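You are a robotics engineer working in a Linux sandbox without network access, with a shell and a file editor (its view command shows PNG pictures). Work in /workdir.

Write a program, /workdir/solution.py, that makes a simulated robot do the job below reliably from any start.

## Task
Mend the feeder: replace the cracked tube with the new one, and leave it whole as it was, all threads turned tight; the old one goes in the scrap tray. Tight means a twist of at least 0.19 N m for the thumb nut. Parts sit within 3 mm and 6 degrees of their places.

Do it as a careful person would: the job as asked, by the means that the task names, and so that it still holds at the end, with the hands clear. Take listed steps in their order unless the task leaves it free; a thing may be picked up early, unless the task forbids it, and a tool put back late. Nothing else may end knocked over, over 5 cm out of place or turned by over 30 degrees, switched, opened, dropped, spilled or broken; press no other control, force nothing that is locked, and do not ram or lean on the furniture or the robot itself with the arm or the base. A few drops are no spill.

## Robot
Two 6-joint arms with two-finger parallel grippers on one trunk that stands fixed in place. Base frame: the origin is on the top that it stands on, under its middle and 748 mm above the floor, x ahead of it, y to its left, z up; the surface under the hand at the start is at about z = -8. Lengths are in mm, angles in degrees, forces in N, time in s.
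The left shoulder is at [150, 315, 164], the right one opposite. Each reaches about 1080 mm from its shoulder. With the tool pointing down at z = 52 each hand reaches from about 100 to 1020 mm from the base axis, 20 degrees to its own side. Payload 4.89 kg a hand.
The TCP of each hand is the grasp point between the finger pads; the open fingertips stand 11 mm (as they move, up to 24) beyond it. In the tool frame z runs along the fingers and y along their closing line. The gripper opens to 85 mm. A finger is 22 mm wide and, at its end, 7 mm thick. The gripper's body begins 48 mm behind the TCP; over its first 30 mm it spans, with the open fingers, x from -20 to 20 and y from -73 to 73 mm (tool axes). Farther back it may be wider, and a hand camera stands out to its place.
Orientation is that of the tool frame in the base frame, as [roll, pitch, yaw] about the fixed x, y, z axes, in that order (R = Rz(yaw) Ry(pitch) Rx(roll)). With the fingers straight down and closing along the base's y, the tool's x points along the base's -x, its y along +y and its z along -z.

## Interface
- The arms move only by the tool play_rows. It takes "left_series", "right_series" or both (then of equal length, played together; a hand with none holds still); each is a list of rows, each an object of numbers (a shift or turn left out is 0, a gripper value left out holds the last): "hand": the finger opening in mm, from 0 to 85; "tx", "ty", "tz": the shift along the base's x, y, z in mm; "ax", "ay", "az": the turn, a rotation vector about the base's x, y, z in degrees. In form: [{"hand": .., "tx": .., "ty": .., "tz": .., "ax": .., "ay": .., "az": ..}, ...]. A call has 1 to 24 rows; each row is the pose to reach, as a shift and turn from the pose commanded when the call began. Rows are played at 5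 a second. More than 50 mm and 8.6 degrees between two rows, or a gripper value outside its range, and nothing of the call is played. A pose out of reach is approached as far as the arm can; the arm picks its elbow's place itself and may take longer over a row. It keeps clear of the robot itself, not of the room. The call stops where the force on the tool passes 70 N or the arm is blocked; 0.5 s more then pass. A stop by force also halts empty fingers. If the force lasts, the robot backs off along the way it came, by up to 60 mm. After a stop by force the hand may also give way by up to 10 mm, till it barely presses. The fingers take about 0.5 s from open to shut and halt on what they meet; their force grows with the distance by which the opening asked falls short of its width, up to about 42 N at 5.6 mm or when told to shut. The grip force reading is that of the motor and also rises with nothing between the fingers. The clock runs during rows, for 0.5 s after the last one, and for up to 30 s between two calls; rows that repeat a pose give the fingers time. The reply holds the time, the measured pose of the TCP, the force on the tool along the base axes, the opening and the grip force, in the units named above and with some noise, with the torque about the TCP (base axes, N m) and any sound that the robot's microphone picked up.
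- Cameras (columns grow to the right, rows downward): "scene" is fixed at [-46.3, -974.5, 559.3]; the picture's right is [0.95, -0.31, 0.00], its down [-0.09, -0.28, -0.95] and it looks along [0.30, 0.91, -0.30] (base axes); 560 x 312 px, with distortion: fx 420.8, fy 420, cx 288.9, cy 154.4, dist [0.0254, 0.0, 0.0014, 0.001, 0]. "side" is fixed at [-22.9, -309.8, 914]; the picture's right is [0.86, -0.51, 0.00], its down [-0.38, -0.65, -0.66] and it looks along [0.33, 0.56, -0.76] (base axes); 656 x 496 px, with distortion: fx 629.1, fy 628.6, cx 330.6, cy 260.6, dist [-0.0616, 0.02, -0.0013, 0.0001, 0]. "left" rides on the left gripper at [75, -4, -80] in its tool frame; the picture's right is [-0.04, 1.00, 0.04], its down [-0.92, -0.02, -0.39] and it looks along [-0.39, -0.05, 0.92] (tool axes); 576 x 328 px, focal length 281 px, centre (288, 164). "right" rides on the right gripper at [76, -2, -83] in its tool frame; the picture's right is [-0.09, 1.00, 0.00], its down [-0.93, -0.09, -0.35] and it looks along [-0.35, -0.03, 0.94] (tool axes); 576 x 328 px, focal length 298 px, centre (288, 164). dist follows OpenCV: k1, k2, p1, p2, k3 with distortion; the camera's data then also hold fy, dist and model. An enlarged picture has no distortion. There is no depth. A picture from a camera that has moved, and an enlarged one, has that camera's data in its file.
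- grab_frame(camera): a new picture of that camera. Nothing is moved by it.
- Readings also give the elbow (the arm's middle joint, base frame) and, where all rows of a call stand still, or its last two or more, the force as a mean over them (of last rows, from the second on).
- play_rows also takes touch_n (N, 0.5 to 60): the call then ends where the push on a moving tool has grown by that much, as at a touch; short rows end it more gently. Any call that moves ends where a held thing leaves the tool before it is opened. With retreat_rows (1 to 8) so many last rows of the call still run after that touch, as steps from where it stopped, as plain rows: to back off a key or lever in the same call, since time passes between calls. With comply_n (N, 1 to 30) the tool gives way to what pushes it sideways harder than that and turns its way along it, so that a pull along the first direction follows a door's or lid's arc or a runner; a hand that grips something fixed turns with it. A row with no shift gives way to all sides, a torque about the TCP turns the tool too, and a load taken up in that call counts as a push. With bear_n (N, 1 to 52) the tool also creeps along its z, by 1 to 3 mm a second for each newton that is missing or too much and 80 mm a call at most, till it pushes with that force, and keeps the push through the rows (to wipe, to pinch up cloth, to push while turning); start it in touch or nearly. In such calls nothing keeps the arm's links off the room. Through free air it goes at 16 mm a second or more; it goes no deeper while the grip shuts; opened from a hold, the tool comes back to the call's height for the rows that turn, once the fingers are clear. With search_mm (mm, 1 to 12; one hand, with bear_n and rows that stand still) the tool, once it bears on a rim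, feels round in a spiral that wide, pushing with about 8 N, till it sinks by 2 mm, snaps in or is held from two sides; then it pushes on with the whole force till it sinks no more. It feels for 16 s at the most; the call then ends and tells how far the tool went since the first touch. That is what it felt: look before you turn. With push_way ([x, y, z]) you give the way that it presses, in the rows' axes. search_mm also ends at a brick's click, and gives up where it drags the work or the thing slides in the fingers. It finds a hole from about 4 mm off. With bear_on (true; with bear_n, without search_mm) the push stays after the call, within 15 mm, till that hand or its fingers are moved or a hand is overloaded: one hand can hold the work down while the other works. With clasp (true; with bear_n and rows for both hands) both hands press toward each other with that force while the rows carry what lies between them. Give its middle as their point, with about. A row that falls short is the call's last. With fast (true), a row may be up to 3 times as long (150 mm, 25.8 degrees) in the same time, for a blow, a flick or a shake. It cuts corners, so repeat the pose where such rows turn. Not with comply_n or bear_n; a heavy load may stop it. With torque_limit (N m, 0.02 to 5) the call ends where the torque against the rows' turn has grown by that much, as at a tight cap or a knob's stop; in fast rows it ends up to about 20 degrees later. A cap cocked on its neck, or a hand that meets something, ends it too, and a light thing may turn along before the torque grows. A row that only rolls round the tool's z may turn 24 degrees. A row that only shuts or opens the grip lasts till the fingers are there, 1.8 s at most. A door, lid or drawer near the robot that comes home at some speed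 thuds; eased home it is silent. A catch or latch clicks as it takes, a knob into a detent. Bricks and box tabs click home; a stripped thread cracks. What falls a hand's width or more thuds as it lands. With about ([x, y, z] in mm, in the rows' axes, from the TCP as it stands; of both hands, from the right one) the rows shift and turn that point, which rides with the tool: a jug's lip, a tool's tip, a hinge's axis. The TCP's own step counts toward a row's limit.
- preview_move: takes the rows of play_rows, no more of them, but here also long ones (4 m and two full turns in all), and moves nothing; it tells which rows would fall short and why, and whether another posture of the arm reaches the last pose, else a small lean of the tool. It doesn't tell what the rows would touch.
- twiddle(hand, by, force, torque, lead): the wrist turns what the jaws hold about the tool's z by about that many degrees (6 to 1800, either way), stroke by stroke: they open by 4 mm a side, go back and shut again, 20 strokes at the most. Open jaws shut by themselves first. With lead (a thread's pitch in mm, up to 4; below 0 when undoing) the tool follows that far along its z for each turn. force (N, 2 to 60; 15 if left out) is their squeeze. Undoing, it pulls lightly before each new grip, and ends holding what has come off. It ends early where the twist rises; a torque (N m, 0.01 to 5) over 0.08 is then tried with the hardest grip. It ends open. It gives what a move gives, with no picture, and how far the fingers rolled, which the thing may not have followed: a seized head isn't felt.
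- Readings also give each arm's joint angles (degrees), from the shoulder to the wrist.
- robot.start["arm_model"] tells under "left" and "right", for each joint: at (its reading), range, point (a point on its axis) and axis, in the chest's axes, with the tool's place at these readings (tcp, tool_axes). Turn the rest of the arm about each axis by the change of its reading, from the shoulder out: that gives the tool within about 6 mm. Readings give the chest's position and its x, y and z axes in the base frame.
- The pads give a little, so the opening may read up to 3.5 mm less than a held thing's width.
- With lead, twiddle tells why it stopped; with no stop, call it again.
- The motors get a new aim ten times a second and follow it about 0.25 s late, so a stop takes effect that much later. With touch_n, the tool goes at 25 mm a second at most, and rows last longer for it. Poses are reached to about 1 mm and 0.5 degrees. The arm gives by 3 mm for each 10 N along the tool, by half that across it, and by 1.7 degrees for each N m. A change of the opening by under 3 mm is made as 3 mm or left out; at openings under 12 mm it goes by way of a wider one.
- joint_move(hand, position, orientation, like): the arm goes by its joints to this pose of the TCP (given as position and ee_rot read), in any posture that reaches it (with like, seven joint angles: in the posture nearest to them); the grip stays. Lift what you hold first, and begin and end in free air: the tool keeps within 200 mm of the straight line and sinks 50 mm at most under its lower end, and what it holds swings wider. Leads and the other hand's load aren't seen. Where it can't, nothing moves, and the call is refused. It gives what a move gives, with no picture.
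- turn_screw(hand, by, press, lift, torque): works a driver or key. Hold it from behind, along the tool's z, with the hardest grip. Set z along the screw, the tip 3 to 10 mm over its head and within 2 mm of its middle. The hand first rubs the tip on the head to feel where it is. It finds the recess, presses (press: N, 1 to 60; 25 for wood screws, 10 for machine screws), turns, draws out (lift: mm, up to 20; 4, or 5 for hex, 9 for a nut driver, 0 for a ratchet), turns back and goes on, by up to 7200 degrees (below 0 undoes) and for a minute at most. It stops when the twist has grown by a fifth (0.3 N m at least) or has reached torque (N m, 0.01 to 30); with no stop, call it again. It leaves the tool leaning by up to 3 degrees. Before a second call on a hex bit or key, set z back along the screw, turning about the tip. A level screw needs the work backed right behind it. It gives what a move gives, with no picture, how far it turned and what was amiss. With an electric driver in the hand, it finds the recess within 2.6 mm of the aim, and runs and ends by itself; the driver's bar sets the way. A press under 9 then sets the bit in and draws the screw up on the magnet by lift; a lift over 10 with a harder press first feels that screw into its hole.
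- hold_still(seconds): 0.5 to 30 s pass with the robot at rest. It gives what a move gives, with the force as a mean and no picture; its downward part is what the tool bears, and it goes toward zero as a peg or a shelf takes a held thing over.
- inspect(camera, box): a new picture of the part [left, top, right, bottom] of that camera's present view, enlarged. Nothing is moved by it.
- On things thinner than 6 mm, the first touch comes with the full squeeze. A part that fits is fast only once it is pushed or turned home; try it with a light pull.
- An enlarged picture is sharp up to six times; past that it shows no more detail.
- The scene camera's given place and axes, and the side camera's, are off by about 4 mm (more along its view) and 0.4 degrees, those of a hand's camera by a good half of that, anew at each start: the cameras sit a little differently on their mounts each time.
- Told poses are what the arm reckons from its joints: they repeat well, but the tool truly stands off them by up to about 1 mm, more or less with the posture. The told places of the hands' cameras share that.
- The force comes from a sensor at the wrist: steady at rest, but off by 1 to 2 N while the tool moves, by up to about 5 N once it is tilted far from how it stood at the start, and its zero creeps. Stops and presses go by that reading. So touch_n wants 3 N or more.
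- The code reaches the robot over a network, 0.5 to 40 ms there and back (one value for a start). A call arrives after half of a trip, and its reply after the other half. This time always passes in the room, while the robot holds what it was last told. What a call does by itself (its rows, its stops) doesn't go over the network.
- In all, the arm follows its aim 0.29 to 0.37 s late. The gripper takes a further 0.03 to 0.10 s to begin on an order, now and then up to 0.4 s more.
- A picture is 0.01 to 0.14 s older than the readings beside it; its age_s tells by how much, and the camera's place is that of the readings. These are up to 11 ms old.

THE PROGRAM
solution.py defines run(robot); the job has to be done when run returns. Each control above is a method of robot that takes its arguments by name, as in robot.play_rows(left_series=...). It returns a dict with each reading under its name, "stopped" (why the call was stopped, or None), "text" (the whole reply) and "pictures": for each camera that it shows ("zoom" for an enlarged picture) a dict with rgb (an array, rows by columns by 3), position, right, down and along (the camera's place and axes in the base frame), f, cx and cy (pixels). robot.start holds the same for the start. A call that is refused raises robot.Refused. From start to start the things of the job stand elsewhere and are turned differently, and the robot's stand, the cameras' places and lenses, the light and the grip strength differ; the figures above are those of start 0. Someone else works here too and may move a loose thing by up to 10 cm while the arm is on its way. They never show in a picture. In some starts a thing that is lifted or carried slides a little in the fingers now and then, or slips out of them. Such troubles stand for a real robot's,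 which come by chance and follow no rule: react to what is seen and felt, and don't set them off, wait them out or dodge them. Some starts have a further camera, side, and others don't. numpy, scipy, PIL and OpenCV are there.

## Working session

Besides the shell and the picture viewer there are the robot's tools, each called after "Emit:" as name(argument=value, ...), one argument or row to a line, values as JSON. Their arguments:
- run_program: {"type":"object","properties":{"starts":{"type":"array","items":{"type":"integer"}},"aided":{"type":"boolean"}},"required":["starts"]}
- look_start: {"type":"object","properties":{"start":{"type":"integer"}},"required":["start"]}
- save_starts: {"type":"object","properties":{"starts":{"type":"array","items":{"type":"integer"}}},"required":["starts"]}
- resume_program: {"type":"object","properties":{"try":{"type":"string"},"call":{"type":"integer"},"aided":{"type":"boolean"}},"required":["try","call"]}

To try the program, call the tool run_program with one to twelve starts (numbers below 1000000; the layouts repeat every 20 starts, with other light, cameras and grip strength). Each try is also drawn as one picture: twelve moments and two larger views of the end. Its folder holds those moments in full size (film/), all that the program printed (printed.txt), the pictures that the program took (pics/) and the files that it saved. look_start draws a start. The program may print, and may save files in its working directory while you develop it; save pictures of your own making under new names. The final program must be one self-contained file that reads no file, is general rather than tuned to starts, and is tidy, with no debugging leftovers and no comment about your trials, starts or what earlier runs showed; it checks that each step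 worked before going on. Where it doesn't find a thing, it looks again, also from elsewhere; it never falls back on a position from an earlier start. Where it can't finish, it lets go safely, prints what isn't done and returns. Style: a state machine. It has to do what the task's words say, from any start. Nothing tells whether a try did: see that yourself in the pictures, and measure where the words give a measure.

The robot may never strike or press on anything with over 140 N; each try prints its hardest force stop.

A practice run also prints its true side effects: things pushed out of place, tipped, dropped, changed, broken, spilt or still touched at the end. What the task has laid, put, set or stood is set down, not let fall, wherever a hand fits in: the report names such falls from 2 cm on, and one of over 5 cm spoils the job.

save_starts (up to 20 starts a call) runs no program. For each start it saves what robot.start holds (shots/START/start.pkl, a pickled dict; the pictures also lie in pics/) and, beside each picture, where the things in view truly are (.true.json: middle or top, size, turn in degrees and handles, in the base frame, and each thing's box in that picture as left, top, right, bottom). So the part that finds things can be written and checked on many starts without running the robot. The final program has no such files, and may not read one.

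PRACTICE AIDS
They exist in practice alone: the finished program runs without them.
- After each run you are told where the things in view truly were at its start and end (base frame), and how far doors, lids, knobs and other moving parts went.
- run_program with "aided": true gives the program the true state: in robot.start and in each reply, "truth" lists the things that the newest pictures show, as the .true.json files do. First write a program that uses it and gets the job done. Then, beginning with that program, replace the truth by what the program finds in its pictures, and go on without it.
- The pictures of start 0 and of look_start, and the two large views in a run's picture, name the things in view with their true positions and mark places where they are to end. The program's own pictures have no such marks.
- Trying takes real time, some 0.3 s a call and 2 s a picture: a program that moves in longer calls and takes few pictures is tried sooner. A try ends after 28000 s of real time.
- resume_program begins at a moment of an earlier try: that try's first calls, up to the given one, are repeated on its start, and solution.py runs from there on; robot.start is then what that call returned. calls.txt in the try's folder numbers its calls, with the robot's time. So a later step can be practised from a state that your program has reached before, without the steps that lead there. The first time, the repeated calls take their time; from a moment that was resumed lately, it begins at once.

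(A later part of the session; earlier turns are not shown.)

```bash
cd /workdir && cat dev/common.py; ls runs; for s in 12 6 9; do echo == $s; grep -n "STATE" runs/010_start$s/log.txt | awk '{printf "%s/%s/%s/%s ", $2,$3,$4,$5}' | cut -c1-2500; echo; cat runs/010_start$s/printed.txt; done
```

```text
import json,glob,pickle,numpy as np
def truth(s):
    T={}
    for f in glob.glob(f'/workdir/shots/{s}/pics/*.true.json'):
        for t in json.load(open(f))['things']:
            T[t['name']+('_top' if 'top' in t else '')]=t
    return T
def start(s): return pickle.load(open(f'/workdir/shots/{s}/start.pkl','rb'))
import cv2,types,sys
def load_src(upto='z'):
    m=types.ModuleType('sol'); sys.modules['sol']=m
    src=''.join(open(f).read() for f in sorted(glob.glob('/workdir/dev/src/*.py')) if f.split('/')[-1][0]<=upto)
    open('/workdir/dev/_sol.py','w').write(src)
    exec(compile(src,'/workdir/dev/_sol.py','exec'),m.__dict__); return m
def overlay(v,things,k=2,others=(),crop=None,label=''):
    im=cv2.resize((v.rgb*255).astype(np.uint8),None,fx=k,fy=k,interpolation=cv2.INTER_CUBIC)[...,::-1].copy()
    allp=[]
    for i,t in enumerate(things):
        _,px,_=v.edges_of(t,[*others,*things[:i],*things[i+1:]],step=4)
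        for p in px: cv2.circle(im,tuple(np.round(((p+.5)*k-.5)*16).astype(int)),12,(255,0,255),-1,cv2.LINE_AA,4)
        allp+=list(px)
    if crop and allp:
        a=np.array(allp); c=(a.min(0)+a.max(0))/2*k; h=(a.max(0)-a.min(0)).max()*k/2+crop
        im=cv2.getRectSubPix(im,(int(2*h),int(2*h)),tuple(map(float,c)))
    im=im[::-1,::-1].copy()
    return im,label
def sheet(ims,cols,W,out='/workdir/dev/t.png'):
    o=[]
    for im,lab in ims:
        im=cv2.resize(im,(W,int(im.shape[0]*W/im.shape[1])),interpolation=cv2.INTER_AREA if W<im.shape[1] else cv2.INTER_CUBIC)
        cv2.putText(im,lab,(3,14),0,0.45,(0,0,0),3);cv2.putText(im,lab,(3,14),0,0.45,(0,255,255),1); o.append(im)
    H=max(i.shape[0] for i in o)
    o=[np.vstack([i,np.zeros((H-i.shape[0],W,3),np.uint8)]) for i in o]
    while len(o)%cols: o.append(np.zeros((H,W,3),np.uint8))
    cv2.imwrite(out,np.vstack([np.hstack(o[i:i+cols]) for i in range(0,len(o),cols)]))
002_start0
003_start0
004_start0
005_start0
006_start0
007_start12
007_start6
007_start9
008_start12
009_start20
009_start22
009_start24
009_start25
009_start26
009_start27
009_start30
009_start31
009_start33
009_start35
009_start37
009_start38
010_start12
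010_start6
010_start9
== 12
start/None/#0/t0 choose/None/#13/t7 calibrate/nut/#14/t15 choose/nut/#24/t26 pick/nut/#24/t26 unscrew/nut/#30/t44 lift/nut/#72/t122 put_aside/nut/#73/t123 choose/nut/#80/t134 pick/roof/#80/t134 lift/roof/#89/t146 put_aside/roof/#90/t148 choose/roof/#97/t158 pick/ring/#97/t158 lift/ring/#105/t168 put_aside/ring/#106/t170 choose/ring/#113/t181 pick/short/tube/#113 lift/short/tube/#119 put_aside/short/tube/#120 choose/short/tube/#127 pick/collar/#127/t209 lift/collar/#132/t217 put_aside/collar/#133/t220 choose/collar/#140/t232 pick/cracked/tube/#140 lift/cracked/tube/#149 scrap/cracked/tube/#150 choose/cracked/tube/#158 aim/new/tube/#158 pick/new/tube/#161 lift/new/tube/#168 mount/new/tube/#169 recover/new/tube/#172 lift/new/tube/#172 put_aside/new/tube/#173 review/new/tube/#180 choose/new/tube/#191 aim/new/tube/#192 pick/new/tube/#194 lift/new/tube/#201 mount/new/tube/#202 leave_mounted/new/tube/#215 choose/new/tube/#218 aim/collar/#218/t336 pick/collar/#220/t338 lift/collar/#229/t354 mount/collar/#230/t356 leave_mounted/collar/#239/t372 choose/collar/#242/t375 aim/short/tube/#242 pick/short/tube/#244 lift/short/tube/#249 mount/short/tube/#250 recover/short/tube/#343 lift/short/tube/#343 put_aside/short/tube/#344 review/short/tube/#351 choose/short/tube/#361 aim/short/tube/#362 pick/short/tube/#364 lift/short/tube/#370 mount/short/tube/#371 leave_mounted/short/tube/#379 choose/short/tube/#382 aim/ring/#382/t515 pick/ring/#384/t518 lift/ring/#390/t527 mount/ring/#391/t528 leave_mounted/ring/#400/t539 choose/ring/#403/t542 aim/roof/#403/t542 pick/roof/#405/t544 lift/roof/#410/t552 mount/roof/#411/t554 leave_mounted/roof/#420/t565 choose/roof/#423/t568 aim/nut/#423/t568 pick/nut/#425/t570 lift/nut/#431/t579 mount/nut/#432/t580 screw/nut/#444/t597 recover/nut/#550/t746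 review/nut/#556/t755 choose/nut/#562/t760 pick/nut/#563/t763 screw/nut/#569/t776 recover/nut/#657/t858 review/nut/#661/t862 choose/nut/#668/t872 pick/nut/#669/t875 unscrew/nut/#674/t884 recover/nut/#683/t901 review/nut/#690/t908 choose/nut/#696/t915 pick/nut/#697/t918 unscrew/nut/#705/t930 recover/nut/#714/t946 review/nut/#719/t952 choose/nut/#725/t958 pick/nut/#726/t961 unscrew/nut/#731/t971 recover/nut/#740/t988 review/nut/#745/t993 choose/nut/#751/t999 pick/nut/#752/t1002 unscrew/nut/#757/t1012 recover/nut/#766/t1028 lift/nut/#770/t1033 put_aside/nut/#771/t1034 recover/nut/#773/t1037 lift/nut/#773/t1037 put_aside/nut/#774/t1038 give_up/nut/#775/t1040 lift/nut/#775/t1040 put_aside/nut/#776/t1041

mount: the feeder is not where it was
mount: the short tube does not go down to its seat
screw: the nut does not run down
screw: the nut does not run down
unscrew: the nut does not come loose
unscrew: the nut does not come loose
unscrew: the nut does not come loose
unscrew: the nut does not come loose
recover: the right arm was held up: stopped in row 4 (right hand): the force on the tool passed its limit at 112 N (the readings are from after the stop); the commanded pose is now the measured one
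recover: the right arm was held up: stopped in row 5 (right hand): the force on the tool passed its limit at 86 N (the readings are from after the stop); the commanded pose is now the measured one
give_up: the right arm was held up: stopped in row 5 (right hand): the force on the tool passed its limit at 94 N (the readings are from after the stop); the commanded pose is now the measured one
Not done: the nut is not mounted; the nut has not been tightened
end 1042.4 777 131
== 6
start/None/#0/t0 choose/None/#13/t6 calibrate/nut/#14/t14 choose/nut/#24/t28 pick/nut/#24/t28 unscrew/nut/#30/t45 lift/nut/#79/t146 put_aside/nut/#80/t147 choose/nut/#87/t160 pick/roof/#87/t160 lift/roof/#93/t171 put_aside/roof/#94/t173 choose/roof/#101/t184 pick/ring/#101/t184 lift/ring/#109/t197 put_aside/ring/#110/t199 choose/ring/#117/t210 pick/short/tube/#117 lift/short/tube/#122 put_aside/short/tube/#123 choose/short/tube/#130 pick/collar/#130/t235 lift/collar/#136/t247 put_aside/collar/#137/t250 choose/collar/#144/t263 pick/cracked/tube/#144 lift/cracked/tube/#150 scrap/cracked/tube/#151 choose/cracked/tube/#159 aim/new/tube/#159 pick/new/tube/#162 lift/new/tube/#170 mount/new/tube/#171 leave_mounted/new/tube/#180 choose/new/tube/#183 aim/collar/#183/t331 pick/collar/#185/t332 recover/collar/#191/t343 review/collar/#192/t345 choose/collar/#209/t353 calibrate/collar/#210/t359 choose/collar/#219/t371 aim/collar/#219/t371 pick/collar/#221/t375 lift/collar/#228/t391 mount/collar/#229/t392 leave_mounted/collar/#253/t426 choose/collar/#256/t429 aim/short/tube/#256 pick/short/tube/#258 lift/short/tube/#265 mount/short/tube/#266 leave_mounted/short/tube/#286 choose/short/tube/#289 aim/ring/#289/t470 pick/ring/#291/t473 lift/ring/#297/t483 mount/ring/#298/t484 leave_mounted/ring/#307/t497 choose/ring/#310/t500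 aim/roof/#310/t500 pick/roof/#312/t503 lift/roof/#318/t513 mount/roof/#319/t514 leave_mounted/roof/#328/t527 choose/roof/#331/t530 aim/nut/#331/t530 pick/nut/#333/t532 lift/nut/#339/t542 mount/nut/#340/t544 recover/nut/#341/t545 review/nut/#341/t545 choose/nut/#348/t552 pick/nut/#349/t554 recover/nut/#351/t559 review/nut/#351/t559 choose/nut/#358/t565 pick/nut/#359/t568 recover/nut/#361/t572 review/nut/#361/t572 choose/nut/#368/t578 pick/nut/#369/t581 recover/nut/#371/t585 review/nut/#371/t585 choose/nut/#378/t592 pick/nut/#379/t594 recover/nut/#381/t598 review/nut/#381/t598 choose/nut/#388/t605 pick/nut/#389/t608 recover/nut/#391/t612 review/nut/#391/t612 choose/nut/#398/t618 pick/nut/#399/t621 recover/nut/#401/t625 review/nut/#401/t625 choose/nut/#408/t631 pick/nut/#409/t634 recover/nut/#411/t638 review/nut/#411/t638 choose/nut/#418/t644 pick/nut/#419/t647 give_up/nut/#421/t651 

pick: the fingers did not close on the collar
mount: the part slipped out of the fingers
pick: the nut is not where it was
pick: the nut is not where it was
pick: the nut is not where it was
pick: the nut is not where it was
pick: the nut is not where it was
pick: the nut is not where it was
pick: the nut is not where it was
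pick: the nut is not where it was
Not done: the nut is not mounted; the nut has not been tightened
end 655.4 422 132
== 9
start/None/#0/t0 choose/None/#13/t6 calibrate/nut/#14/t14 choose/nut/#24/t27 pick/nut/#24/t27 unscrew/nut/#30/t44 lift/nut/#78/t141 put_aside/nut/#79/t142 choose/nut/#86/t153 pick/roof/#86/t153 lift/roof/#92/t163 put_aside/roof/#93/t165 choose/roof/#100/t176 pick/ring/#100/t176 lift/ring/#105/t185 put_aside/ring/#106/t187 choose/ring/#113/t198 pick/short/tube/#113 lift/short/tube/#120 put_aside/short/tube/#121 choose/short/tube/#128 pick/collar/#128/t227 lift/collar/#134/t238 put_aside/collar/#135/t240 choose/collar/#142/t252 pick/cracked/tube/#142 lift/cracked/tube/#151 scrap/cracked/tube/#152 choose/cracked/tube/#160 aim/new/tube/#160 pick/new/tube/#162 lift/new/tube/#169 mount/new/tube/#170 leave_mounted/new/tube/#207 choose/new/tube/#210 aim/collar/#210/t338 pick/collar/#212/t339 lift/collar/#221/t353 mount/collar/#222/t354 leave_mounted/collar/#241/t379 choose/collar/#244/t382 aim/short/tube/#244 pick/short/tube/#246 lift/short/tube/#253 mount/short/tube/#254 leave_mounted/short/tube/#262 choose/short/tube/#265 aim/ring/#265/t409 pick/ring/#267/t412 lift/ring/#276/t424 mount/ring/#277/t425 leave_mounted/ring/#286/t437 choose/ring/#289/t440 aim/roof/#289/t440 pick/roof/#291/t441 lift/roof/#296/t450 mount/roof/#297/t451 leave_mounted/roof/#305/t462 choose/roof/#308/t465 aim/nut/#308/t465 pick/nut/#310/t466 lift/nut/#316/t476 mount/nut/#317/t477 screw/nut/#326/t492 recover/nut/#430/t649 review/nut/#434/t654 choose/nut/#441/t660 pick/nut/#442/t663 unscrew/nut/#453/t687 recover/nut/#456/t691 recover/nut/#457/t692 review/nut/#457/t692 choose/nut/#464/t698 pick/nut/#465/t701 screw/nut/#471/t714 recover/nut/#555/t825 review/nut/#559/t830 choose/nut/#566/t835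 pick/nut/#567/t838 unscrew/nut/#574/t850 lift/nut/#625/t950 put_aside/nut/#626/t951 recover/nut/#632/t964 lift/nut/#632/t964 put_aside/nut/#633/t965 recover/nut/#639/t978 lift/nut/#639/t978 put_aside/nut/#640/t979 recover/nut/#644/t985 lift/nut/#644/t985 put_aside/nut/#645/t986 recover/nut/#649/t992 lift/nut/#649/t992 put_aside/nut/#650/t994 recover/nut/#654/t1000 lift/nut/#654/t1000 put_aside/nut/#655/t1001 give_up/nut/#659/t1007 lift/nut/#659/t1007 put_aside/nut/#660/t1008 

screw: the nut does not run down
unscrew: row 1 steps farther than a row can; nothing moved
recover: the part slipped out of the fingers
screw: the nut does not run down
put_aside: the nut did not come down on a bare place
recover: the nut did not come down on a bare place
recover: the nut did not come down on a bare place
recover: the nut did not come down on a bare place
recover: the nut did not come down on a bare place
recover: the nut did not come down on a bare place
give_up: the nut did not come down on a bare place
Not done: the nut is not mounted; the nut has not been tightened
end 1014.1 664 92
```

View /workdir/start0/pics/000_side.png

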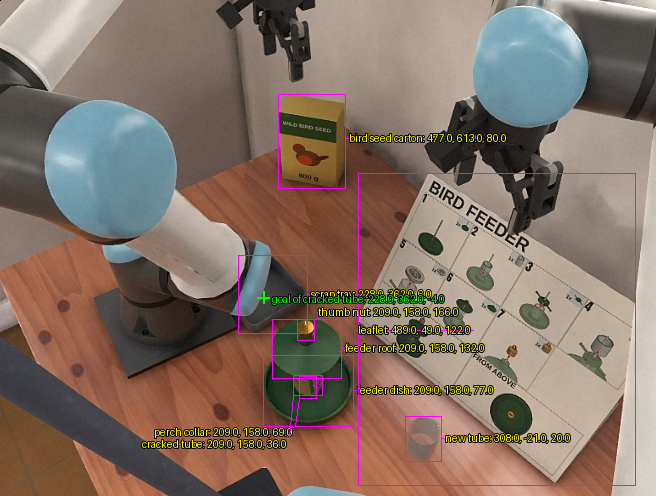

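```bash
cd /workdir && dev/lg 010_start12 24 50 130; echo ...; dev/lg 010_start12 432 512 130
```

```text
STATE choose nut #24 t26
 plan right nut (([303.5, -13.6, 187.6, 150. , 0.]), ([235. , -125. , -1.5]), 150)
STATE pick nut #24 t26
 r#25 t33 r travel<pick n20 [303.3 -12.1 275.2 2.8 -0.2] g46.3 F[-0.4 -0.4 0.4] M0.01 
 r#26 t37 r travel<pick n17 [303.4 -13.8 258.2 -121.6 -0.] g46.3 F[0.4 0. 0.8] M0.01 
 sight v15 0.95 nut mid [302.2 -13.9 175.5] yaw -81 moved [-1.3 -0.2 0.] TRUE [303, -14, 175] yaw -81.0
 r#28 t41 r feel<pick n15 [302.1 -13.8 187.6 -121.4 0.] g46.3 F[-0.3 -0.2 0.6] M0.01 
 r#29 t42 r settle<pick n1 [302. -13.8 187.8 -121.4 0.] g46.3 F[0.1 -0.1 0.7] M0.01 
 r#30 t44 r set_gap<grip n2 [302.4 -14. 188. -121.4 -0.1] g24.4 F[-0.5 -0.2 0.9] M0.01 
STATE unscrew nut #30 t44
 r#31 t44 r nudge<bear n2 [302.4 -14. 188. -121.4 -0.1] g24.4 F[-4.4 -4.8 23.4] M0.01 
 r#32 t47 r roll<turn_nut n8 [302.8 -14. 188.1 -79.4 -0.1] g24.4 F[-3.3 -4.6 23.] M-0.03 
 r#33 t48 r nudge<bear n2 [302.8 -14. 188.1 -79.3 -0.1] g24.4 F[0.7 -0.3 0.5] M-0.02 
 r#34 t51 r roll<turn_nut n13 [302. -13.9 188.9 206.9 -0.1] g24.4 F[0. -1.1 0.5] M-0.03 
 r#35 t52 r nudge<threaded n2 [302. -14. 188.9 206.8 -0.1] g24.4 F[1. 0.3 -8.7] M0.03 
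 r#36 t53 r nudge<threaded n2 [302. -13.9 188.9 206.8 -0.1] g24.4 F[-0.3 -1.3 -0.5] M0.04 
 r#37 t54 r set_gap<regrip n2 [302. -14. 188.9 206.8 -0.1] g36.0 F[0.2 -0.6 0.3] M0.01 
 r#38 t58 r roll<regrip n14 [302.3 -13.4 188.4 -121.7 0.] g36.0 F[-0.3 -0.5 -0.2] M0.0 
 r#39 t59 r set_gap<grip n2 [302.4 -13.4 188.5 -121.7 0.] g24.4 F[0.2 -0.4 0.4] M0.0 
 r#40 t62 r roll<turn_nut n14 [302.5 -13.6 189.4 207.2 0.] g24.4 F[-0.2 0.1 0.3] M0.0 
 r#41 t63 r nudge<threaded n2 [302.5 -13.6 189.4 207.1 -0.] g24.4 F[0.5 0.5 -8.8] M0.04 
 r#42 t64 r nudge<threaded n2 [302.5 -13.6 189.4 207.1 -0.] g24.4 F[-0.7 -0.6 0.2] M0.04 
 r#43 t66 r set_gap<regrip n2 [302.5 -13.6 189.4 207.1 -0.] g36.0 F[-0.2 -0.4 -0.2] M0.01 
 r#44 t69 r roll<regrip n14 [302.5 -13.8 189.8 -121.7 -0.1] g36.0 F[0. 0.4 0.3] M0.01 
 r#45 t70 r set_gap<grip n2 [302.3 -13.7 189.9 -121.2 -0.1] g23.9 F[-0.6 0.5 0.7] M0.01 
 r#46 t74 r roll<turn_nut n14 [302.6 -13.7 190.7 206.6 -0.1] g23.9 F[-0.1 0.2 1.] M-0.02 
 r#47 t75 r nudge<threaded n2 [302.6 -13.7 190.8 206.6 -0.1] g23.9 F[0.6 0.9 -8.2] M0.02 
 r#48 t76 r nudge<threaded n2 [302.6 -13.7 190.7 206.6 -0.1] g23.9 F[-0.8 -0.4 0.7] M0.02 
 r#49 t77 r set_gap<regrip n2 [302.6 -13.7 190.7 206.6 -0.1] g36.4 F[0. -0.1 0.4] M0.01 
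 r#50 t80 r roll<regrip n14 [302.7 -13.9 190.4 -121.6 0.1] g36.4 F[-0.1 -0.2 0.9] M0.01 
...
 r#432 t580 r lift<<module> n3 [235.1 -125.8 60.4 -59.9 0.1] g23.9 F[-0.1 0. 0.5] M0.0 
STATE mount nut #432 t580
 r#433 t582 r travel<carry_over n6 [234.6 -126.6 216.7 -59.9 0.1] g23.9 F[-0.2 -0.1 0.8] M0.01 
 r#434 t587 r travel<carry_over n20 [272.9 -64.1 216.5 87.9 0.3] g23.9 F[-0.3 -0.6 -0.4] M0.02 
 r#435 t590 r travel<carry_over n16 [302.9 -14.4 217.1 206.6 -0.] g23.9 F[-0.4 -0.3 0.1] M0.01 
 sight v104 0.84 feeder mid [302.5 -13.9 85.4] yaw -82 moved [-0.5 0.5 0.] TRUE [303, -15, 85] yaw -81.0
 gauge v105 nut mid [302.7 -13.8 204.8] lean 0.2 yaw 97 change(tool) [0.1 -0.6 -0.] TRUE [303, -15, 204] yaw -96.0
 r#438 t592 r feel<mount n3 [303. -14.5 206.8 206.4 0.] g23.9 F[-0.3 0. 0.4] M0.03 
 r#439 t593 r settle<mount n1 [303. -14.5 207. 206.5 0.] g23.9 F[-0.6 0. 0.6] M0.03 
 r#440 t594 r settle<mount n1 [303. -14.5 207. 206.5 0.] g23.9 F[-0.6 -0.3 0.5] M0.02 
 r#441 t594 r settle<mount n1 [303. -14.5 207. 206.5 0.] g23.9 F[-0.8 0. 0.7] M0.02 
 r#442 t595 r settle<mount n1 [302.8 -15.2 206.7 206.4 0.] g23.9 F[-0.2 -0.7 0.6] M0.01 
 r#443 t597 r feel<mount n8 [302.6 -15. 193.7 206.5 -0.] g23.9 F[-0.5 0. 1.4] M0.01 STOP 6: the force 
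 gauge v106 nut mid [302.5 -14.3 181.4] lean 0.1 yaw 97 change(tool) [0.1 -0. -0.] TRUE [303, -15, 181] yaw -96.0
STATE screw nut #444 t597
 r#445 t598 r nudge<bear n2 [302.7 -15. 193.7 206.5 0.1] g23.9 F[-4.3 0.4 3.9] M0.0 
 r#446 t602 r roll<turn_nut n14 [303.6 -14.5 192.7 -121.7 -0.] g23.9 F[-2.6 3.3 4.] M0.03 
 r#447 t602 r nudge<bear n2 [303.6 -14.5 192.7 -121.7 0.1] g23.9 F[-0.4 0. 1.6] M0.02 
 r#448 t604 r nudge<threaded n2 [303.6 -14.5 192.7 -121.7 0.1] g23.9 F[0.6 0.6 -7.5] M0.02 
 r#449 t604 r nudge<threaded n2 [303.6 -14.5 192.7 -121.7 0.1] g23.9 F[-0.4 -0.7 1.] M0.01 
 r#450 t606 r set_gap<regrip n2 [303.6 -14.5 192.6 -121.7 0.1] g36.8 F[-0.3 0.1 1.6] M0.02 
 r#451 t609 r roll<regrip n14 [303.7 -15.5 192.5 206.9 0.2] g36.8 F[-0.2 -0.3 0.8] M0.01 
 r#452 t611 r set_gap<grip n2 [303.5 -15.1 192.8 206.4 0.2] g24.4 F[-0.7 -0.1 1.8] M0.03 
 r#453 t612 r nudge<bear n2 [303.5 -15.1 192.8 206.4 0.2] g24.4 F[-0.9 -0.1 3.7] M0.03 
 r#454 t616 r roll<turn_nut n14 [303.5 -15. 191.9 -120.9 0.1] g24.4 F[-1.9 -0.7 5.8] M0.03 
 r#455 t617 r nudge<bear n2 [303.5 -14.9 191.9 -121.2 0.1] g24.4 F[-0.8 0.1 1.] M0.04 
 r#456 t618 r nudge<threaded n2 [303.5 -15. 191.9 -121.2 0.1] g24.4 F[0.1 0.8 -8.2] M0.04 
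 r#457 t619 r nudge<threaded n2 [303.5 -14.9 191.9 -121.2 0.2] g24.4 F[-1.2 -0.7 0.8] M0.03 
 r#458 t620 r set_gap<regrip n2 [303.5 -15. 191.9 -121.2 0.2] g36.4 F[-0.7 0.1 0.7] M0.02 
 r#459 t623 r roll<regrip n14 [304. -14.9 192.4 206.6 0.3] g36.4 F[-0.7 0.4 0.8] M0.01 
 r#460 t625 r set_gap<grip n2 [303.5 -14.9 192.4 206.5 0.3] g24.4 F[-0.8 0.9 1.8] M0.01 
 r#461 t626 r nudge<bear n2 [303.5 -14.9 192.4 206.5 0.3] g24.4 F[-1.3 0.2 3.7] M0.01 
 r#462 t629 r roll<turn_nut n14 [303.4 -14.8 191.7 -121.5 0.1] g24.4 F[-1. 0.1 6.3] M0.04 
 r#463 t630 r nudge<bear n2 [303.4 -14.8 191.7 -121.6 0.1] g24.4 F[-0.6 0.3 1.2] M0.03 
 r#464 t631 r nudge<threaded n2 [303.4 -14.8 191.8 -121.6 0.1] g24.4 F[0.2 0.6 -8.1] M0.02 
 r#465 t633 r nudge<threaded n2 [303.4 -14.8 191.7 -121.6 0.1] g24.4 F[-0.5 0.2 1.] M0.03 
 r#466 t635 r set_gap<regrip n2 [303.4 -14.8 192.5 -121.6 0.1] g36.8 F[-0.4 0.5 0.9] M0.02 
 r#467 t638 r roll<regrip n14 [303.7 -14.7 192.4 206.6 0.3] g36.8 F[0.1 0.4 0.7] M0.02 
 r#468 t640 r set_gap<grip n2 [303.7 -14.7 192.5 206.5 0.2] g23.9 F[-0.3 -0.3 0.6] M0.01 
 r#469 t641 r nudge<bear n2 [303.7 -14.7 192.5 206.5 0.2] g23.9 F[-1.5 -1.3 5.9] M0.01 
 r#470 t644 r roll<turn_nut n14 [303.2 -14.4 191.5 -121.5 0.1] g23.9 F[0.9 3.6 5.] M0.03 
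 r#471 t645 r nudge<bear n2 [303.2 -14.3 191.5 -121.5 0.1] g23.9 F[-0.4 0.2 1.2] M0.02 
 r#472 t646 r nudge<threaded n2 [302.8 -15.3 191.4 -121.5 0.2] g23.9 F[-0.8 1.5 -7.8] M0.02 
 r#473 t647 r nudge<threaded n2 [303.8 -15. 191.6 -121.5 0.2] g23.9 F[-1.1 0.2 1.2] M0.0 
 r#474 t648 r set_gap<regrip n2 [303.8 -15. 191.6 -121.5 0.2] g36.4 F[-0.9 -0.1 0.9] M0.0 
 r#475 t652 r roll<regrip n14 [303.6 -15.2 191.2 206.5 0.3] g36.4 F[-0.6 0.2 0.6] M0.0 
 r#476 t654 r set_gap<grip n2 [303.8 -15.3 191.5 206.6 0.2] g24.4 F[-0.6 0.2 1.2] M0.0 
 r#477 t655 r nudge<bear n2 [303.8 -15.3 191.5 206.6 0.2] g24.4 F[-0.9 -0.5 3.9] M0.0 
 r#478 t658 r roll<turn_nut n14 [303.2 -14.4 190.3 -121.7 -0.] g24.4 F[-4.1 0.3 5.] M0.03 
 r#479 t659 r nudge<bear n2 [303.2 -14.4 190.3 -121.7 0.1] g24.4 F[-3.8 1. 2.5] M0.02 
 r#480 t660 r nudge<bear n2 [303.2 -14.4 190.3 -121.7 0.1] g24.4 F[-3.1 1.7 1.7] M0.03 
 r#481 t661 r nudge<threaded n2 [303.3 -15.2 190.5 -121.7 0.1] g24.4 F[-0.5 0.6 -8.8] M0.01 
 r#482 t663 r nudge<threaded n2 [303.3 -15.2 190.5 -121.7 0.1] g24.4 F[-0.6 -0.1 -1.] M-0.01 
 r#483 t665 r nudge<bear n2 [303.3 -15.2 190.5 -121.7 0.1] g24.4 F[-0.8 0.2 1.4] M-0.01 
 r#484 t667 r set_gap<regrip n2 [303.5 -15.1 190.5 -121.7 0.1] g36.0 F[-0.1 0.1 0.8] M0.02 
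 r#485 t670 r roll<regrip n14 [303.2 -15.5 191. 206.9 0.2] g36.0 F[-0.4 0.4 0.2] M0.0 
 r#486 t672 r set_gap<grip n2 [303.3 -15.5 191.3 206.8 0.2] g24.4 F[-0.1 0.1 0.6] M0.0 
 r#487 t673 r nudge<bear n2 [303.3 -15.5 191.3 206.8 0.2] g24.4 F[-0.6 -0.3 3.] M0.01 
 r#488 t677 r roll<turn_nut n14 [303.2 -15.1 190.2 -121.6 0.2] g24.4 F[-2. -0.6 5.9] M0.04 
 r#489 t678 r nudge<bear n2 [303.2 -15.1 190.2 -121.6 0.2] g24.4 F[-1. 0. 1.2] M0.01 
 r#490 t679 r nudge<threaded n2 [303.1 -15.1 190.2 -121.6 0.2] g24.4 F[-0.1 1. -8.2] M0.02 
 r#491 t681 r nudge<threaded n2 [303.2 -15.1 190.2 -121.6 0.2] g24.4 F[-1.1 0.2 0.8] M0.02 
 r#492 t683 r set_gap<regrip n2 [303.2 -15.1 190.7 -121.6 0.2] g36.8 F[-0.9 0.6 1.] M0.01 
 r#493 t686 r roll<regrip n14 [303.5 -15.2 190.4 206.4 0.1] g37.2 F[-0.2 -0.1 0.] M0.01 
 r#494 t687 r set_gap<grip n2 [303.4 -15.2 190.6 206.4 0.1] g24.4 F[-0.3 -0.1 0.1] M0.0 
 r#495 t688 r nudge<bear n2 [303.4 -15.2 190.6 206.4 0.1] g24.4 F[-3.5 -4.1 20.3] M0.0 
 r#496 t695 r roll<turn_nut n24 [303.1 -15.3 190.2 41.4 -0.] g24.4 F[-5. -7.1 21.3] M0.03 
 r#497 t697 r roll<turn_nut n24 [303.1 -14.7 190. -21.1 0.1] g24.4 F[-1.4 0. 2.3] M-0.1 STOP 11: the torq 
 r#498 t698 r nudge<bear n2 [303.1 -14.7 190. -21.1 0.2] g24.4 F[-4.2 -3.3 20.8] M-0.09 
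 r#499 t699 r roll<turn_nut n15 [303.1 -14.7 190. -21.6 0.2] g24.4 F[0. -0.5 2.] M-0.13 STOP 2: the torqu 
 r#500 t700 r nudge<bear n2 [303.1 -14.7 190. -21.5 0.2] g24.4 F[-3.7 -3.1 20.5] M-0.04 
 r#501 t701 r roll<turn_nut n15 [303.1 -14.7 190. -22.5 0.3] g24.4 F[-1.6 -0.5 3.5] M-0.13 STOP 2: the torqu 
 r#502 t702 r nudge<bear n2 [303.1 -14.7 190. -22.4 0.3] g24.4 F[-3.8 -3. 18.8] M0.01 
 r#503 t703 r roll<turn_nut n15 [303.1 -14.7 190. -22.9 0.3] g24.4 F[-1.4 -0.1 1.9] M-0.1 STOP 2: the torqu 
 r#504 t704 r nudge<bear n2 [303.1 -14.7 190. -22.8 0.4] g24.4 F[-4.1 -4.1 21.7] M-0.12 
 r#505 t705 r roll<turn_nut n15 [303.1 -14.7 190. -24.1 0.4] g24.4 F[-0.8 -0.3 2.5] M-0.14 STOP 2: the torqu 
 r#506 t706 r nudge<bear n2 [303.1 -14.6 190. -24. 0.4] g24.4 F[-3.8 -2.6 17.8] M-0.07 
 r#507 t707 r nudge<bear n2 [303.1 -14.6 190. -24. 0.4] g24.4 F[-4.8 -4. 23.5] M-0.09 
 r#508 t708 r roll<turn_nut n14 [303.1 -14.6 190. -24.9 0.5] g24.4 F[-1.7 -1.1 3.] M-0.14 STOP 2: the torqu 
 r#509 t709 r nudge<bear n2 [303.1 -14.6 190. -24.8 0.5] g24.4 F[-4.2 -3.1 18.8] M-0.11 
 r#510 t709 r roll<turn_nut n14 [303.1 -14.6 190. -25.2 0.5] g24.4 F[-1.4 -0.8 3.7] M-0.13 STOP 2: the torqu 
 r#511 t710 r nudge<bear n2 [303.1 -14.6 190. -25.1 0.6] g24.4 F[-3.1 -3.5 19.8] M-0.1 
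 r#512 t711 r roll<turn_nut n14 [303.1 -14.6 190. -25.7 0.6] g24.4 F[-0.6 0.1 2.] M-0.14 STOP 2: the torqu 
```

```bash
cd /workdir && dev/lg 010_start9 618 640 190
```

```text
 r#618 t936 r nudge<threaded n2 [280.2 -75. 181.9 202.1 -0.1] g23.5 F[2.3 1.6 -7.7] M-0.02 
 r#619 t937 r nudge<threaded n2 [280.2 -75. 181.9 202.1 -0.1] g23.5 F[1.3 0.4 1.5] M-0.02 
 r#620 t939 r set_gap<regrip n2 [280.2 -75. 181.8 202.1 -0.1] g36.5 F[1.7 0.9 1.3] M-0.01 
 r#621 t942 r roll<regrip n14 [280.3 -75.1 181.5 -125.7 -0.1] g36.5 F[1.7 1.2 0.6] M-0.01 
 r#622 t944 r set_gap<grip n2 [280.3 -75.1 181.6 -125.6 -0.1] g23.2 F[1. 0.8 0.5] M0.0 
 r#623 t947 r roll<turn_nut n14 [280.4 -74.6 182.4 202.3 -0.2] g23.2 F[1. 0.6 0.2] M-0.01 
 r#624 t948 r nudge<threaded n2 [280. -74.5 185.9 202.2 -0.2] g23.2 F[1.4 0.6 -0.1] M-0.03 
 r#625 t950 r nudge<threaded n2 [280.3 -74.7 182.6 202.2 -0.2] g23.2 F[1.5 0.9 -0.2] M-0.01 
STATE lift nut #625 t950
 r#626 t951 r lift<<module> n2 [279.8 -75. 206.5 202.2 -0.2] g23.2 F[1.3 0.2 -1.1] M-0.02 
STATE put_aside nut #626 t951
 r#627 t955 r travel<carry_over n20 [341.7 -151.8 206.6 54.4 0.7] g23.2 F[0.8 1.3 0.3] M0.0 
 r#628 t957 r travel<carry_over n6 [359.8 -175.1 206.7 10.1 0.8] g23.2 F[0.7 0.6 -0.1] M0.0 
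 r#629 t959 r travel<carry_over n4 [360.5 -175.4 89.9 10.3 0.8] g23.2 F[1.1 0.9 0.1] M0.0 
 gauge v86 nut mid [368.9 -174. 69.2] lean 3.3 yaw -51 change(tool) [-8.5 -0.1 7.6] TRUE [360, -175, 81] yaw 86.0 tilt 1
 r#631 t960 r set_down<put_aside n1 [350.3 -176.8 97. 10.2 4.3] g23.2 F[1.3 0.5 -0.5] M-0.01 
 r#632 t964 r feel<set_down n16 [350.7 -176.8 19.5 10.2 4.3] g23.2 F[0.5 0.7 0.] M0.01 
 !! put_aside Trouble('the nut did not come down on a bare place')
STATE recover nut #632 t964
STATE lift nut #632 t964
 r#633 t965 r lift<free_hand n3 [350.4 -176.9 54.5 10.2 4.2] g23.2 F[1. 0.3 0.] M-0.02 
 plan right nut (([350.4, -176.9, 54.5, 10.2, 4.2]), ([235. , 50. , -7.1]), 10)
STATE put_aside nut #633 t965
 r#634 t968 r travel<carry_over n11 [267.6 -298.1 334.4 -25.7 18.9] g23.2 F[1.7 0.8 -1.4] M-0.07 
 r#635 t971 r travel<carry_over n13 [225.1 48.3 197.1 10.2 4.2] g23.2 F[0.5 0.2 0.3] M0.0 
 r#636 t973 r travel<carry_over n4 [225.8 48.6 97.4 10.2 4.3] g23.2 F[1. 0.2 0.6] M0.01 
 gauge v87 nut mid [235.3 49.9 77.3] lean 0.6 yaw -52 change(tool) [0.2 -0.3 -0.] TRUE [226, 48, 88] yaw 85.0 tilt 4
 r#638 t974 r set_down<put_aside n1 [225.9 48.3 97. 10.2 4.2] g23.2 F[1.1 0.1 0.4] M0.01 
 r#639 t978 r feel<set_down n16 [225.2 48.8 18.6 10.2 4.2] g23.2 F[0.9 0.4 0.] M0.01 
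 !! put_aside Trouble('the nut did not come down on a bare place')
 !! recover Trouble('the nut did not come down on a bare place')
STATE recover nut #639 t978
STATE lift nut #639 t978
 r#640 t979 r lift<free_hand n3 [225.3 48.7 54.1 10.2 4.2] g23.2 F[1.1 -0.4 -0.4] M-0.01 
 plan right nut (([225.3, 48.7, 54.1, 10.2, 4.2]), ([235. , 50. , -7.1]), 10)
STATE put_aside nut #640 t979
```

```bash
cd /workdir && for s in 12 6 9; do echo == $s; grep "gauge" runs/010_start$s/log.txt | sed 's/  */ /g; s/\[ /[/g; s/ \]/]/g; s/change(tool)/ch/; s/ gauge//; s/ mid//; s/yaw -\?[0-9.]* //g' | awk 'NR<=40' | cut -c1-110; done
```

```text
== 12
 v16 nut [235. -124.4 82.3] lean 0.1 ch [-0.2 -0.7 -0.] TRUE [235.0, -125.0, 82.0] tilt 0
 v18 roof [184.7 101.2 88.1] lean 0.0 ch [-0.6 -0.6 -0.] TRUE [185.0, 100.0, 88.0] tilt 0
 v20 ring [185.7 -74.5 75.5] lean 0.0 ch [-0.1 -0.6 -0.] TRUE [185.0, -75.0, 75.0] tilt 0
 v22 short tube [365.3 95.7 84.9] lean 2.3 ch [-2.8 -0.3 7.] TRUE [360.0, 100.0, 87.0] tilt 0
 v24 collar [109.6 -225.8 79.3] lean 0.2 ch [0.1 -0.2 -0.1] TRUE [109.0, -225.0, 79.0] tilt 0
 v27 cracked tube [272.3 328.4 100.4] lean 0.2 ch [-0.3 -0.6 0.3] TRUE [270.0, 327.0, 100.0] tilt 0
 v31 new tube [336.1 -150.7 96.8] lean 0.1 ch [-0.5 -0.3 0.5] TRUE [336.0, -151.0, 96.0] tilt 0
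 v44 new tube [301.8 -14.4 218.9] lean 0.1 ch [0.7 0.2 -0.7] TRUE [304.0, -16.0, 218.0] tilt 0
 v45 new tube [306.3 -17.7 48.3] lean 1.0 ch [-2.8 -0.6 4.8] TRUE [304.0, -16.0, 49.0] tilt 0
 v46 new tube [304.9 -15.3 42.8] lean 0.2 ch [-0.5 0.1 0.5] TRUE [302.0, -14.0, 44.0] tilt 1
 v51 collar [302.7 -15.2 200.8] lean 0.2 ch [0.1 -0.4 -0.1] TRUE [303.0, -15.0, 200.0] tilt 0
 v52 collar [302.4 -14.5 77.3] lean 0.0 ch [0.2 -0.3 -0.2] TRUE [303.0, -15.0, 77.0] tilt 0
 v57 short tube [309.4 -20.2 207.2] lean 1.0 ch [-4.2 0.2 7.8] TRUE [304.0, -16.0, 209.0] tilt 0
 v58 short tube [302.8 -14.6 105.4] lean 0.2 ch [0.4 0.4 -0.4] TRUE [297.0, -11.0, 107.0] tilt 1
 v59 short tube [304.5 -15.3 105.2] lean 0.3 ch [-0. -0.4 0.] TRUE [299.0, -11.0, 107.0] tilt 1
 v60 short tube [303.7 -12.4 105.4] lean 0.3 ch [0.1 0.2 -0.1] TRUE [298.0, -9.0, 107.0] tilt 1
 v61 short tube [302.3 -14.1 105.5] lean 0.3 ch [-0. -0.1 0.] TRUE [297.0, -11.0, 107.0] tilt 1
 v62 short tube [301.2 -14.9 105.5] lean 0.1 ch [-0.1 0.1 0.1] TRUE [296.0, -11.0, 107.0] tilt 1
 v63 short tube [302.6 -16.7 105.3] lean 0.1 ch [-0.3 0.1 0.3] TRUE [297.0, -13.0, 107.0] tilt 1
 v64 short tube [303.3 -15.6 105.6] lean 0.1 ch [0.5 -0.2 -0.5] TRUE [298.0, -12.0, 107.0] tilt 1
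 v65 short tube [304.9 -14.9 105.3] lean 0.3 ch [0.3 -0.5 -0.3] TRUE [301.0, -12.0, 107.0] tilt 1
 v66 short tube [304.9 -12. 105.1] lean 0.2 ch [0.7 0. -0.7] TRUE [301.0, -9.0, 107.0] tilt 1
 v67 short tube [303.8 -11.8 105.2] lean 0.1 ch [-0.2 0.2 0.2] TRUE [300.0, -9.0, 107.0] tilt 1
 v68 short tube [302. -11.8 105.4] lean 0.3 ch [-0.4 -0.2 0.3] TRUE [298.0, -9.0, 107.0] tilt 1
 v69 short tube [300.1 -13.2 105.3] lean 0.1 ch [-0.5 0.2 0.5] TRUE [295.0, -10.0, 107.0] tilt 1
 v70 short tube [300.2 -14.2 105.4] lean 0.0 ch [0.1 0.3 -0.1] TRUE [295.0, -11.0, 107.0] tilt 1
 v71 short tube [301.8 -17.5 105.1] lean 0.4 ch [-0.8 0.2 0.8] TRUE [296.0, -13.0, 107.0] tilt 1
 v72 short tube [301.1 -18.4 105.3] lean 0.4 ch [0.2 -0.1 -0.2] TRUE [296.0, -15.0, 107.0] tilt 1
 v73 short tube [303.7 -17.2 105.3] lean 0.1 ch [0.7 -0. -0.7] TRUE [299.0, -14.0, 107.0] tilt 1
 v74 short tube [304.4 -17.4 105.3] lean 0.1 ch [0.2 -0.1 -0.2] TRUE [300.0, -14.0, 107.0] tilt 1
 v75 short tube [359.5 100. 88.6] lean 0.1 ch [0.5 -0.4 -0.4] TRUE [356.0, 103.0, 90.0] tilt 1
 v87 short tube [301.2 -14.3 209.8] lean 0.1 ch [0.9 -0.4 -0.9] TRUE [301.0, -14.0, 209.0] tilt 0
 v88 short tube [304.1 -16.2 102.6] lean 8.3 ch [-2.1 -0.5 1.2] TRUE [302.0, -14.0, 102.0] tilt 0
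 v93 ring [302.1 -14.3 196.8] lean 0.0 ch [0.1 -0.6 0.] TRUE [303.0, -15.0, 196.0] tilt 0
 v94 ring [302.6 -14. 122.8] lean 0.4 ch [0.3 0.1 0.] TRUE [303.0, -14.0, 122.0] tilt 0
 v99 roof [302.9 -15.7 210.] lean 0.1 ch [-0.3 -0.7 -0.] TRUE [303.0, -15.0, 210.0] tilt 0
 v100 roof [302.8 -14.8 141.6] lean 0.1 ch [-0.2 0.2 -0.] TRUE [303.0, -15.0, 141.0] tilt 0
 v105 nut [302.7 -13.8 204.8] lean 0.2 ch [0.1 -0.6 -0.] TRUE [303.0, -15.0, 204.0] tilt 0
 v106 nut [302.5 -14.3 181.4] lean 0.1 ch [0.1 -0. -0.] TRUE [303.0, -15.0, 181.0] tilt 0
== 6
 v16 nut [185.1 125.7 84.8] lean 0.3 ch [-0.4 0.2 -0.] TRUE [184.0, 125.0, 85.0] tilt 0
 v18 roof [160. -49.4 90.7] lean 0.0 ch [-0.5 0.4 0.] TRUE [159.0, -50.0, 90.0] tilt 0
 v20 ring [384.5 -75. 75.6] lean 0.2 ch [0.6 0.4 -0.] TRUE [384.0, -76.0, 75.0] tilt 0
 v22 short tube [235.1 176.3 90.9] lean 0.0 ch [-0.7 0.3 0.7] TRUE [235.0, 176.0, 91.0] tilt 0
 v24 collar [110.1 199. 79.9] lean 0.1 ch [0.7 0.2 -0.7] TRUE [110.0, 199.0, 80.0] tilt 0
 v27 cracked tube [351.9 300.1 103.1] lean 0.4 ch [-1.7 0. 3.6] TRUE [353.0, 296.0, 105.0] tilt 0
 v31 new tube [306.1 53.9 243.7] lean 0.4 ch [0. -0.6 -0.] TRUE [305.0, 54.0, 243.0] tilt 0
 v32 new tube [305. 53.1 49.9] lean 0.1 ch [0. 1.2 -0.] TRUE [305.0, 53.0, 49.0] tilt 0
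 v58 collar [308.8 54.9 225.4] lean 0.3 ch [-1.6 -0.2 1.6] TRUE [305.0, 53.0, 226.0] tilt 1
 v59 collar [308.1 54.5 203.3] lean 0.5 ch [0. -0.2 -0.] TRUE [305.0, 53.0, 203.0] tilt 0
 v60 collar [308.4 54.3 203.1] lean 0.1 ch [0. 0.4 -0.] TRUE [305.0, 53.0, 203.0] tilt 0
 v61 collar [307.9 55.2 87.] lean 0.0 ch [-0.1 0. 0.1] TRUE [305.0, 53.0, 87.0] tilt 0
 v66 short tube [307.8 54.6 235.4] lean 0.1 ch [-1. -0.3 1.] TRUE [306.0, 52.0, 236.0] tilt 0
 v67 short tube [307.1 53.4 120.] lean 0.3 ch [-0. -0. 0.] TRUE [305.0, 51.0, 120.0] tilt 0
 v68 short tube [308.6 52.7 120.5] lean 0.1 ch [0.2 0.3 -0.2] TRUE [306.0, 50.0, 121.0] tilt 0
 v69 short tube [307.4 54.1 115.7] lean 9.2 ch [-0.2 0.2 -2.] TRUE [306.0, 53.0, 115.0] tilt 0
 v74 ring [306.2 53.2 220.6] lean 0.1 ch [-0. 0.1 -0.] TRUE [305.0, 53.0, 221.0] tilt 0
 v75 ring [307.2 53.7 137.6] lean 0.5 ch [0.1 -0.3 -0.] TRUE [306.0, 53.0, 138.0] tilt 0
 v80 roof [307. 54.1 235.1] lean 0.1 ch [-0.2 -0.1 0.] TRUE [306.0, 54.0, 235.0] tilt 0
 v81 roof [306.3 53.5 158.8] lean 0.3 ch [0.6 0.2 -0.] TRUE [305.0, 53.0, 159.0] tilt 0
== 9
 v16 nut [385.6 0.7 76.9] lean 0.2 ch [0.2 -0.6 0.] TRUE [385.0, 0.0, 78.0] tilt 0
 v18 roof [334.8 -198.7 82.4] lean 0.1 ch [-0.6 -0.8 0.] TRUE [334.0, -199.0, 82.0] tilt 0
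 v20 ring [160.2 -124.1 69.2] lean 0.4 ch [-0.1 -0.9 0.] TRUE [159.0, -125.0, 69.0] tilt 0
 v22 short tube [209.5 48.4 82.3] lean 0.1 ch [-0.8 -0.8 0.8] TRUE [209.0, 50.0, 83.0] tilt 0
 v24 collar [434.9 -301.4 73.2] lean 0.5 ch [-1. -0.4 1.] TRUE [435.0, -299.0, 74.0] tilt 0
 v27 cracked tube [352.3 143.3 94.5] lean 0.5 ch [-1. -1.2 1.] TRUE [353.0, 146.0, 96.0] tilt 1
 v31 new tube [270.8 -61.3 209.3] lean 0.0 ch [-0.8 -0.6 0.8] TRUE [271.0, -60.0, 210.0] tilt 0
 v32 new tube [271.2 -60.3 42.3] lean 0.5 ch [-0. -0.5 0.] TRUE [271.0, -58.0, 43.0] tilt 0
 v33 new tube [272.9 -59.3 42.6] lean 0.8 ch [0.5 0. -0.5] TRUE [273.0, -58.0, 43.0] tilt 1
 v34 new tube [271.8 -59.4 41.7] lean 0.5 ch [0.1 0.1 -0.1] TRUE [272.0, -58.0, 42.0] tilt 0
 v35 new tube [270.2 -58. 42.6] lean 0.4 ch [-0. 0.1 0.] TRUE [270.0, -57.0, 43.0] tilt 0
 v36 new tube [270.1 -60. 37.4] lean 0.1 ch [-0.2 -0.1 0.2] TRUE [270.0, -59.0, 38.0] tilt 0
 v41 collar [270.2 -59. 191.4] lean 0.2 ch [-0.4 -0.9 0.4] TRUE [271.0, -57.0, 192.0] tilt 0
 v42 collar [271.7 -56.8 171.5] lean 0.1 ch [1.8 0.5 -1.8] TRUE [271.0, -58.0, 172.0] tilt 2
 v43 collar [272. -60. 69.6] lean 0.4 ch [-1.5 -0.1 1.5] TRUE [272.0, -59.0, 70.0] tilt 0
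 v48 short tube [270.8 -58.8 201.2] lean 0.1 ch [0.3 -0.1 -0.3] TRUE [271.0, -60.0, 201.0] tilt 0
 v49 short tube [270.7 -59.2 95.7] lean 8.1 ch [-1.6 -0.5 -0.6] TRUE [271.0, -60.0, 94.0] tilt 0
 v54 ring [271.8 -58.6 187.5] lean 0.1 ch [-0.1 -1. 0.] TRUE [272.0, -58.0, 188.0] tilt 1
 v55 ring [271.8 -58.6 114.4] lean 0.0 ch [0.1 0.1 0.] TRUE [272.0, -58.0, 115.0] tilt 0
 v60 roof [271.7 -58.6 200.6] lean 0.4 ch [-0.2 -0.3 0.] TRUE [272.0, -58.0, 201.0] tilt 0
 v61 roof [272.1 -58.6 133.] lean 0.4 ch [0.2 0.1 -0.] TRUE [272.0, -58.0, 133.0] tilt 0
 v66 nut [272.4 -57.9 195.2] lean 0.3 ch [0.3 -0.5 0.] TRUE [272.0, -58.0, 195.0] tilt 0
 v67 nut [271.6 -57.6 173.3] lean 0.3 ch [0.1 -0.7 0.] TRUE [272.0, -59.0, 173.0] tilt 0
 v86 nut [368.9 -174. 69.2] lean 3.3 ch [-8.5 -0.1 7.6] TRUE [360.0, -175.0, 81.0] tilt 1
 v87 nut [235.3 49.9 77.3] lean 0.6 ch [0.2 -0.3 -0.] TRUE [226.0, 48.0, 88.0] tilt 4
 v88 nut [234.9 50. 76.7] lean 0.6 ch [-0.1 0.3 0.] TRUE [225.0, 48.0, 88.0] tilt 4
 v89 nut [234.9 49.8 76.9] lean 0.7 ch [-0.2 0. 0.] TRUE [225.0, 48.0, 88.0] tilt 4
 v90 nut [234.5 49.4 76.7] lean 0.7 ch [0.4 -0.1 -0.] TRUE [225.0, 48.0, 88.0] tilt 4
 v91 nut [235.3 49.8 76.8] lean 0.7 ch [-0.1 0.1 0.] TRUE [226.0, 48.0, 88.0] tilt 4
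 v92 nut [235.4 49.8 76.7] lean 0.3 ch [0.2 0.1 -0.] TRUE [226.0, 48.0, 87.0] tilt 4
```

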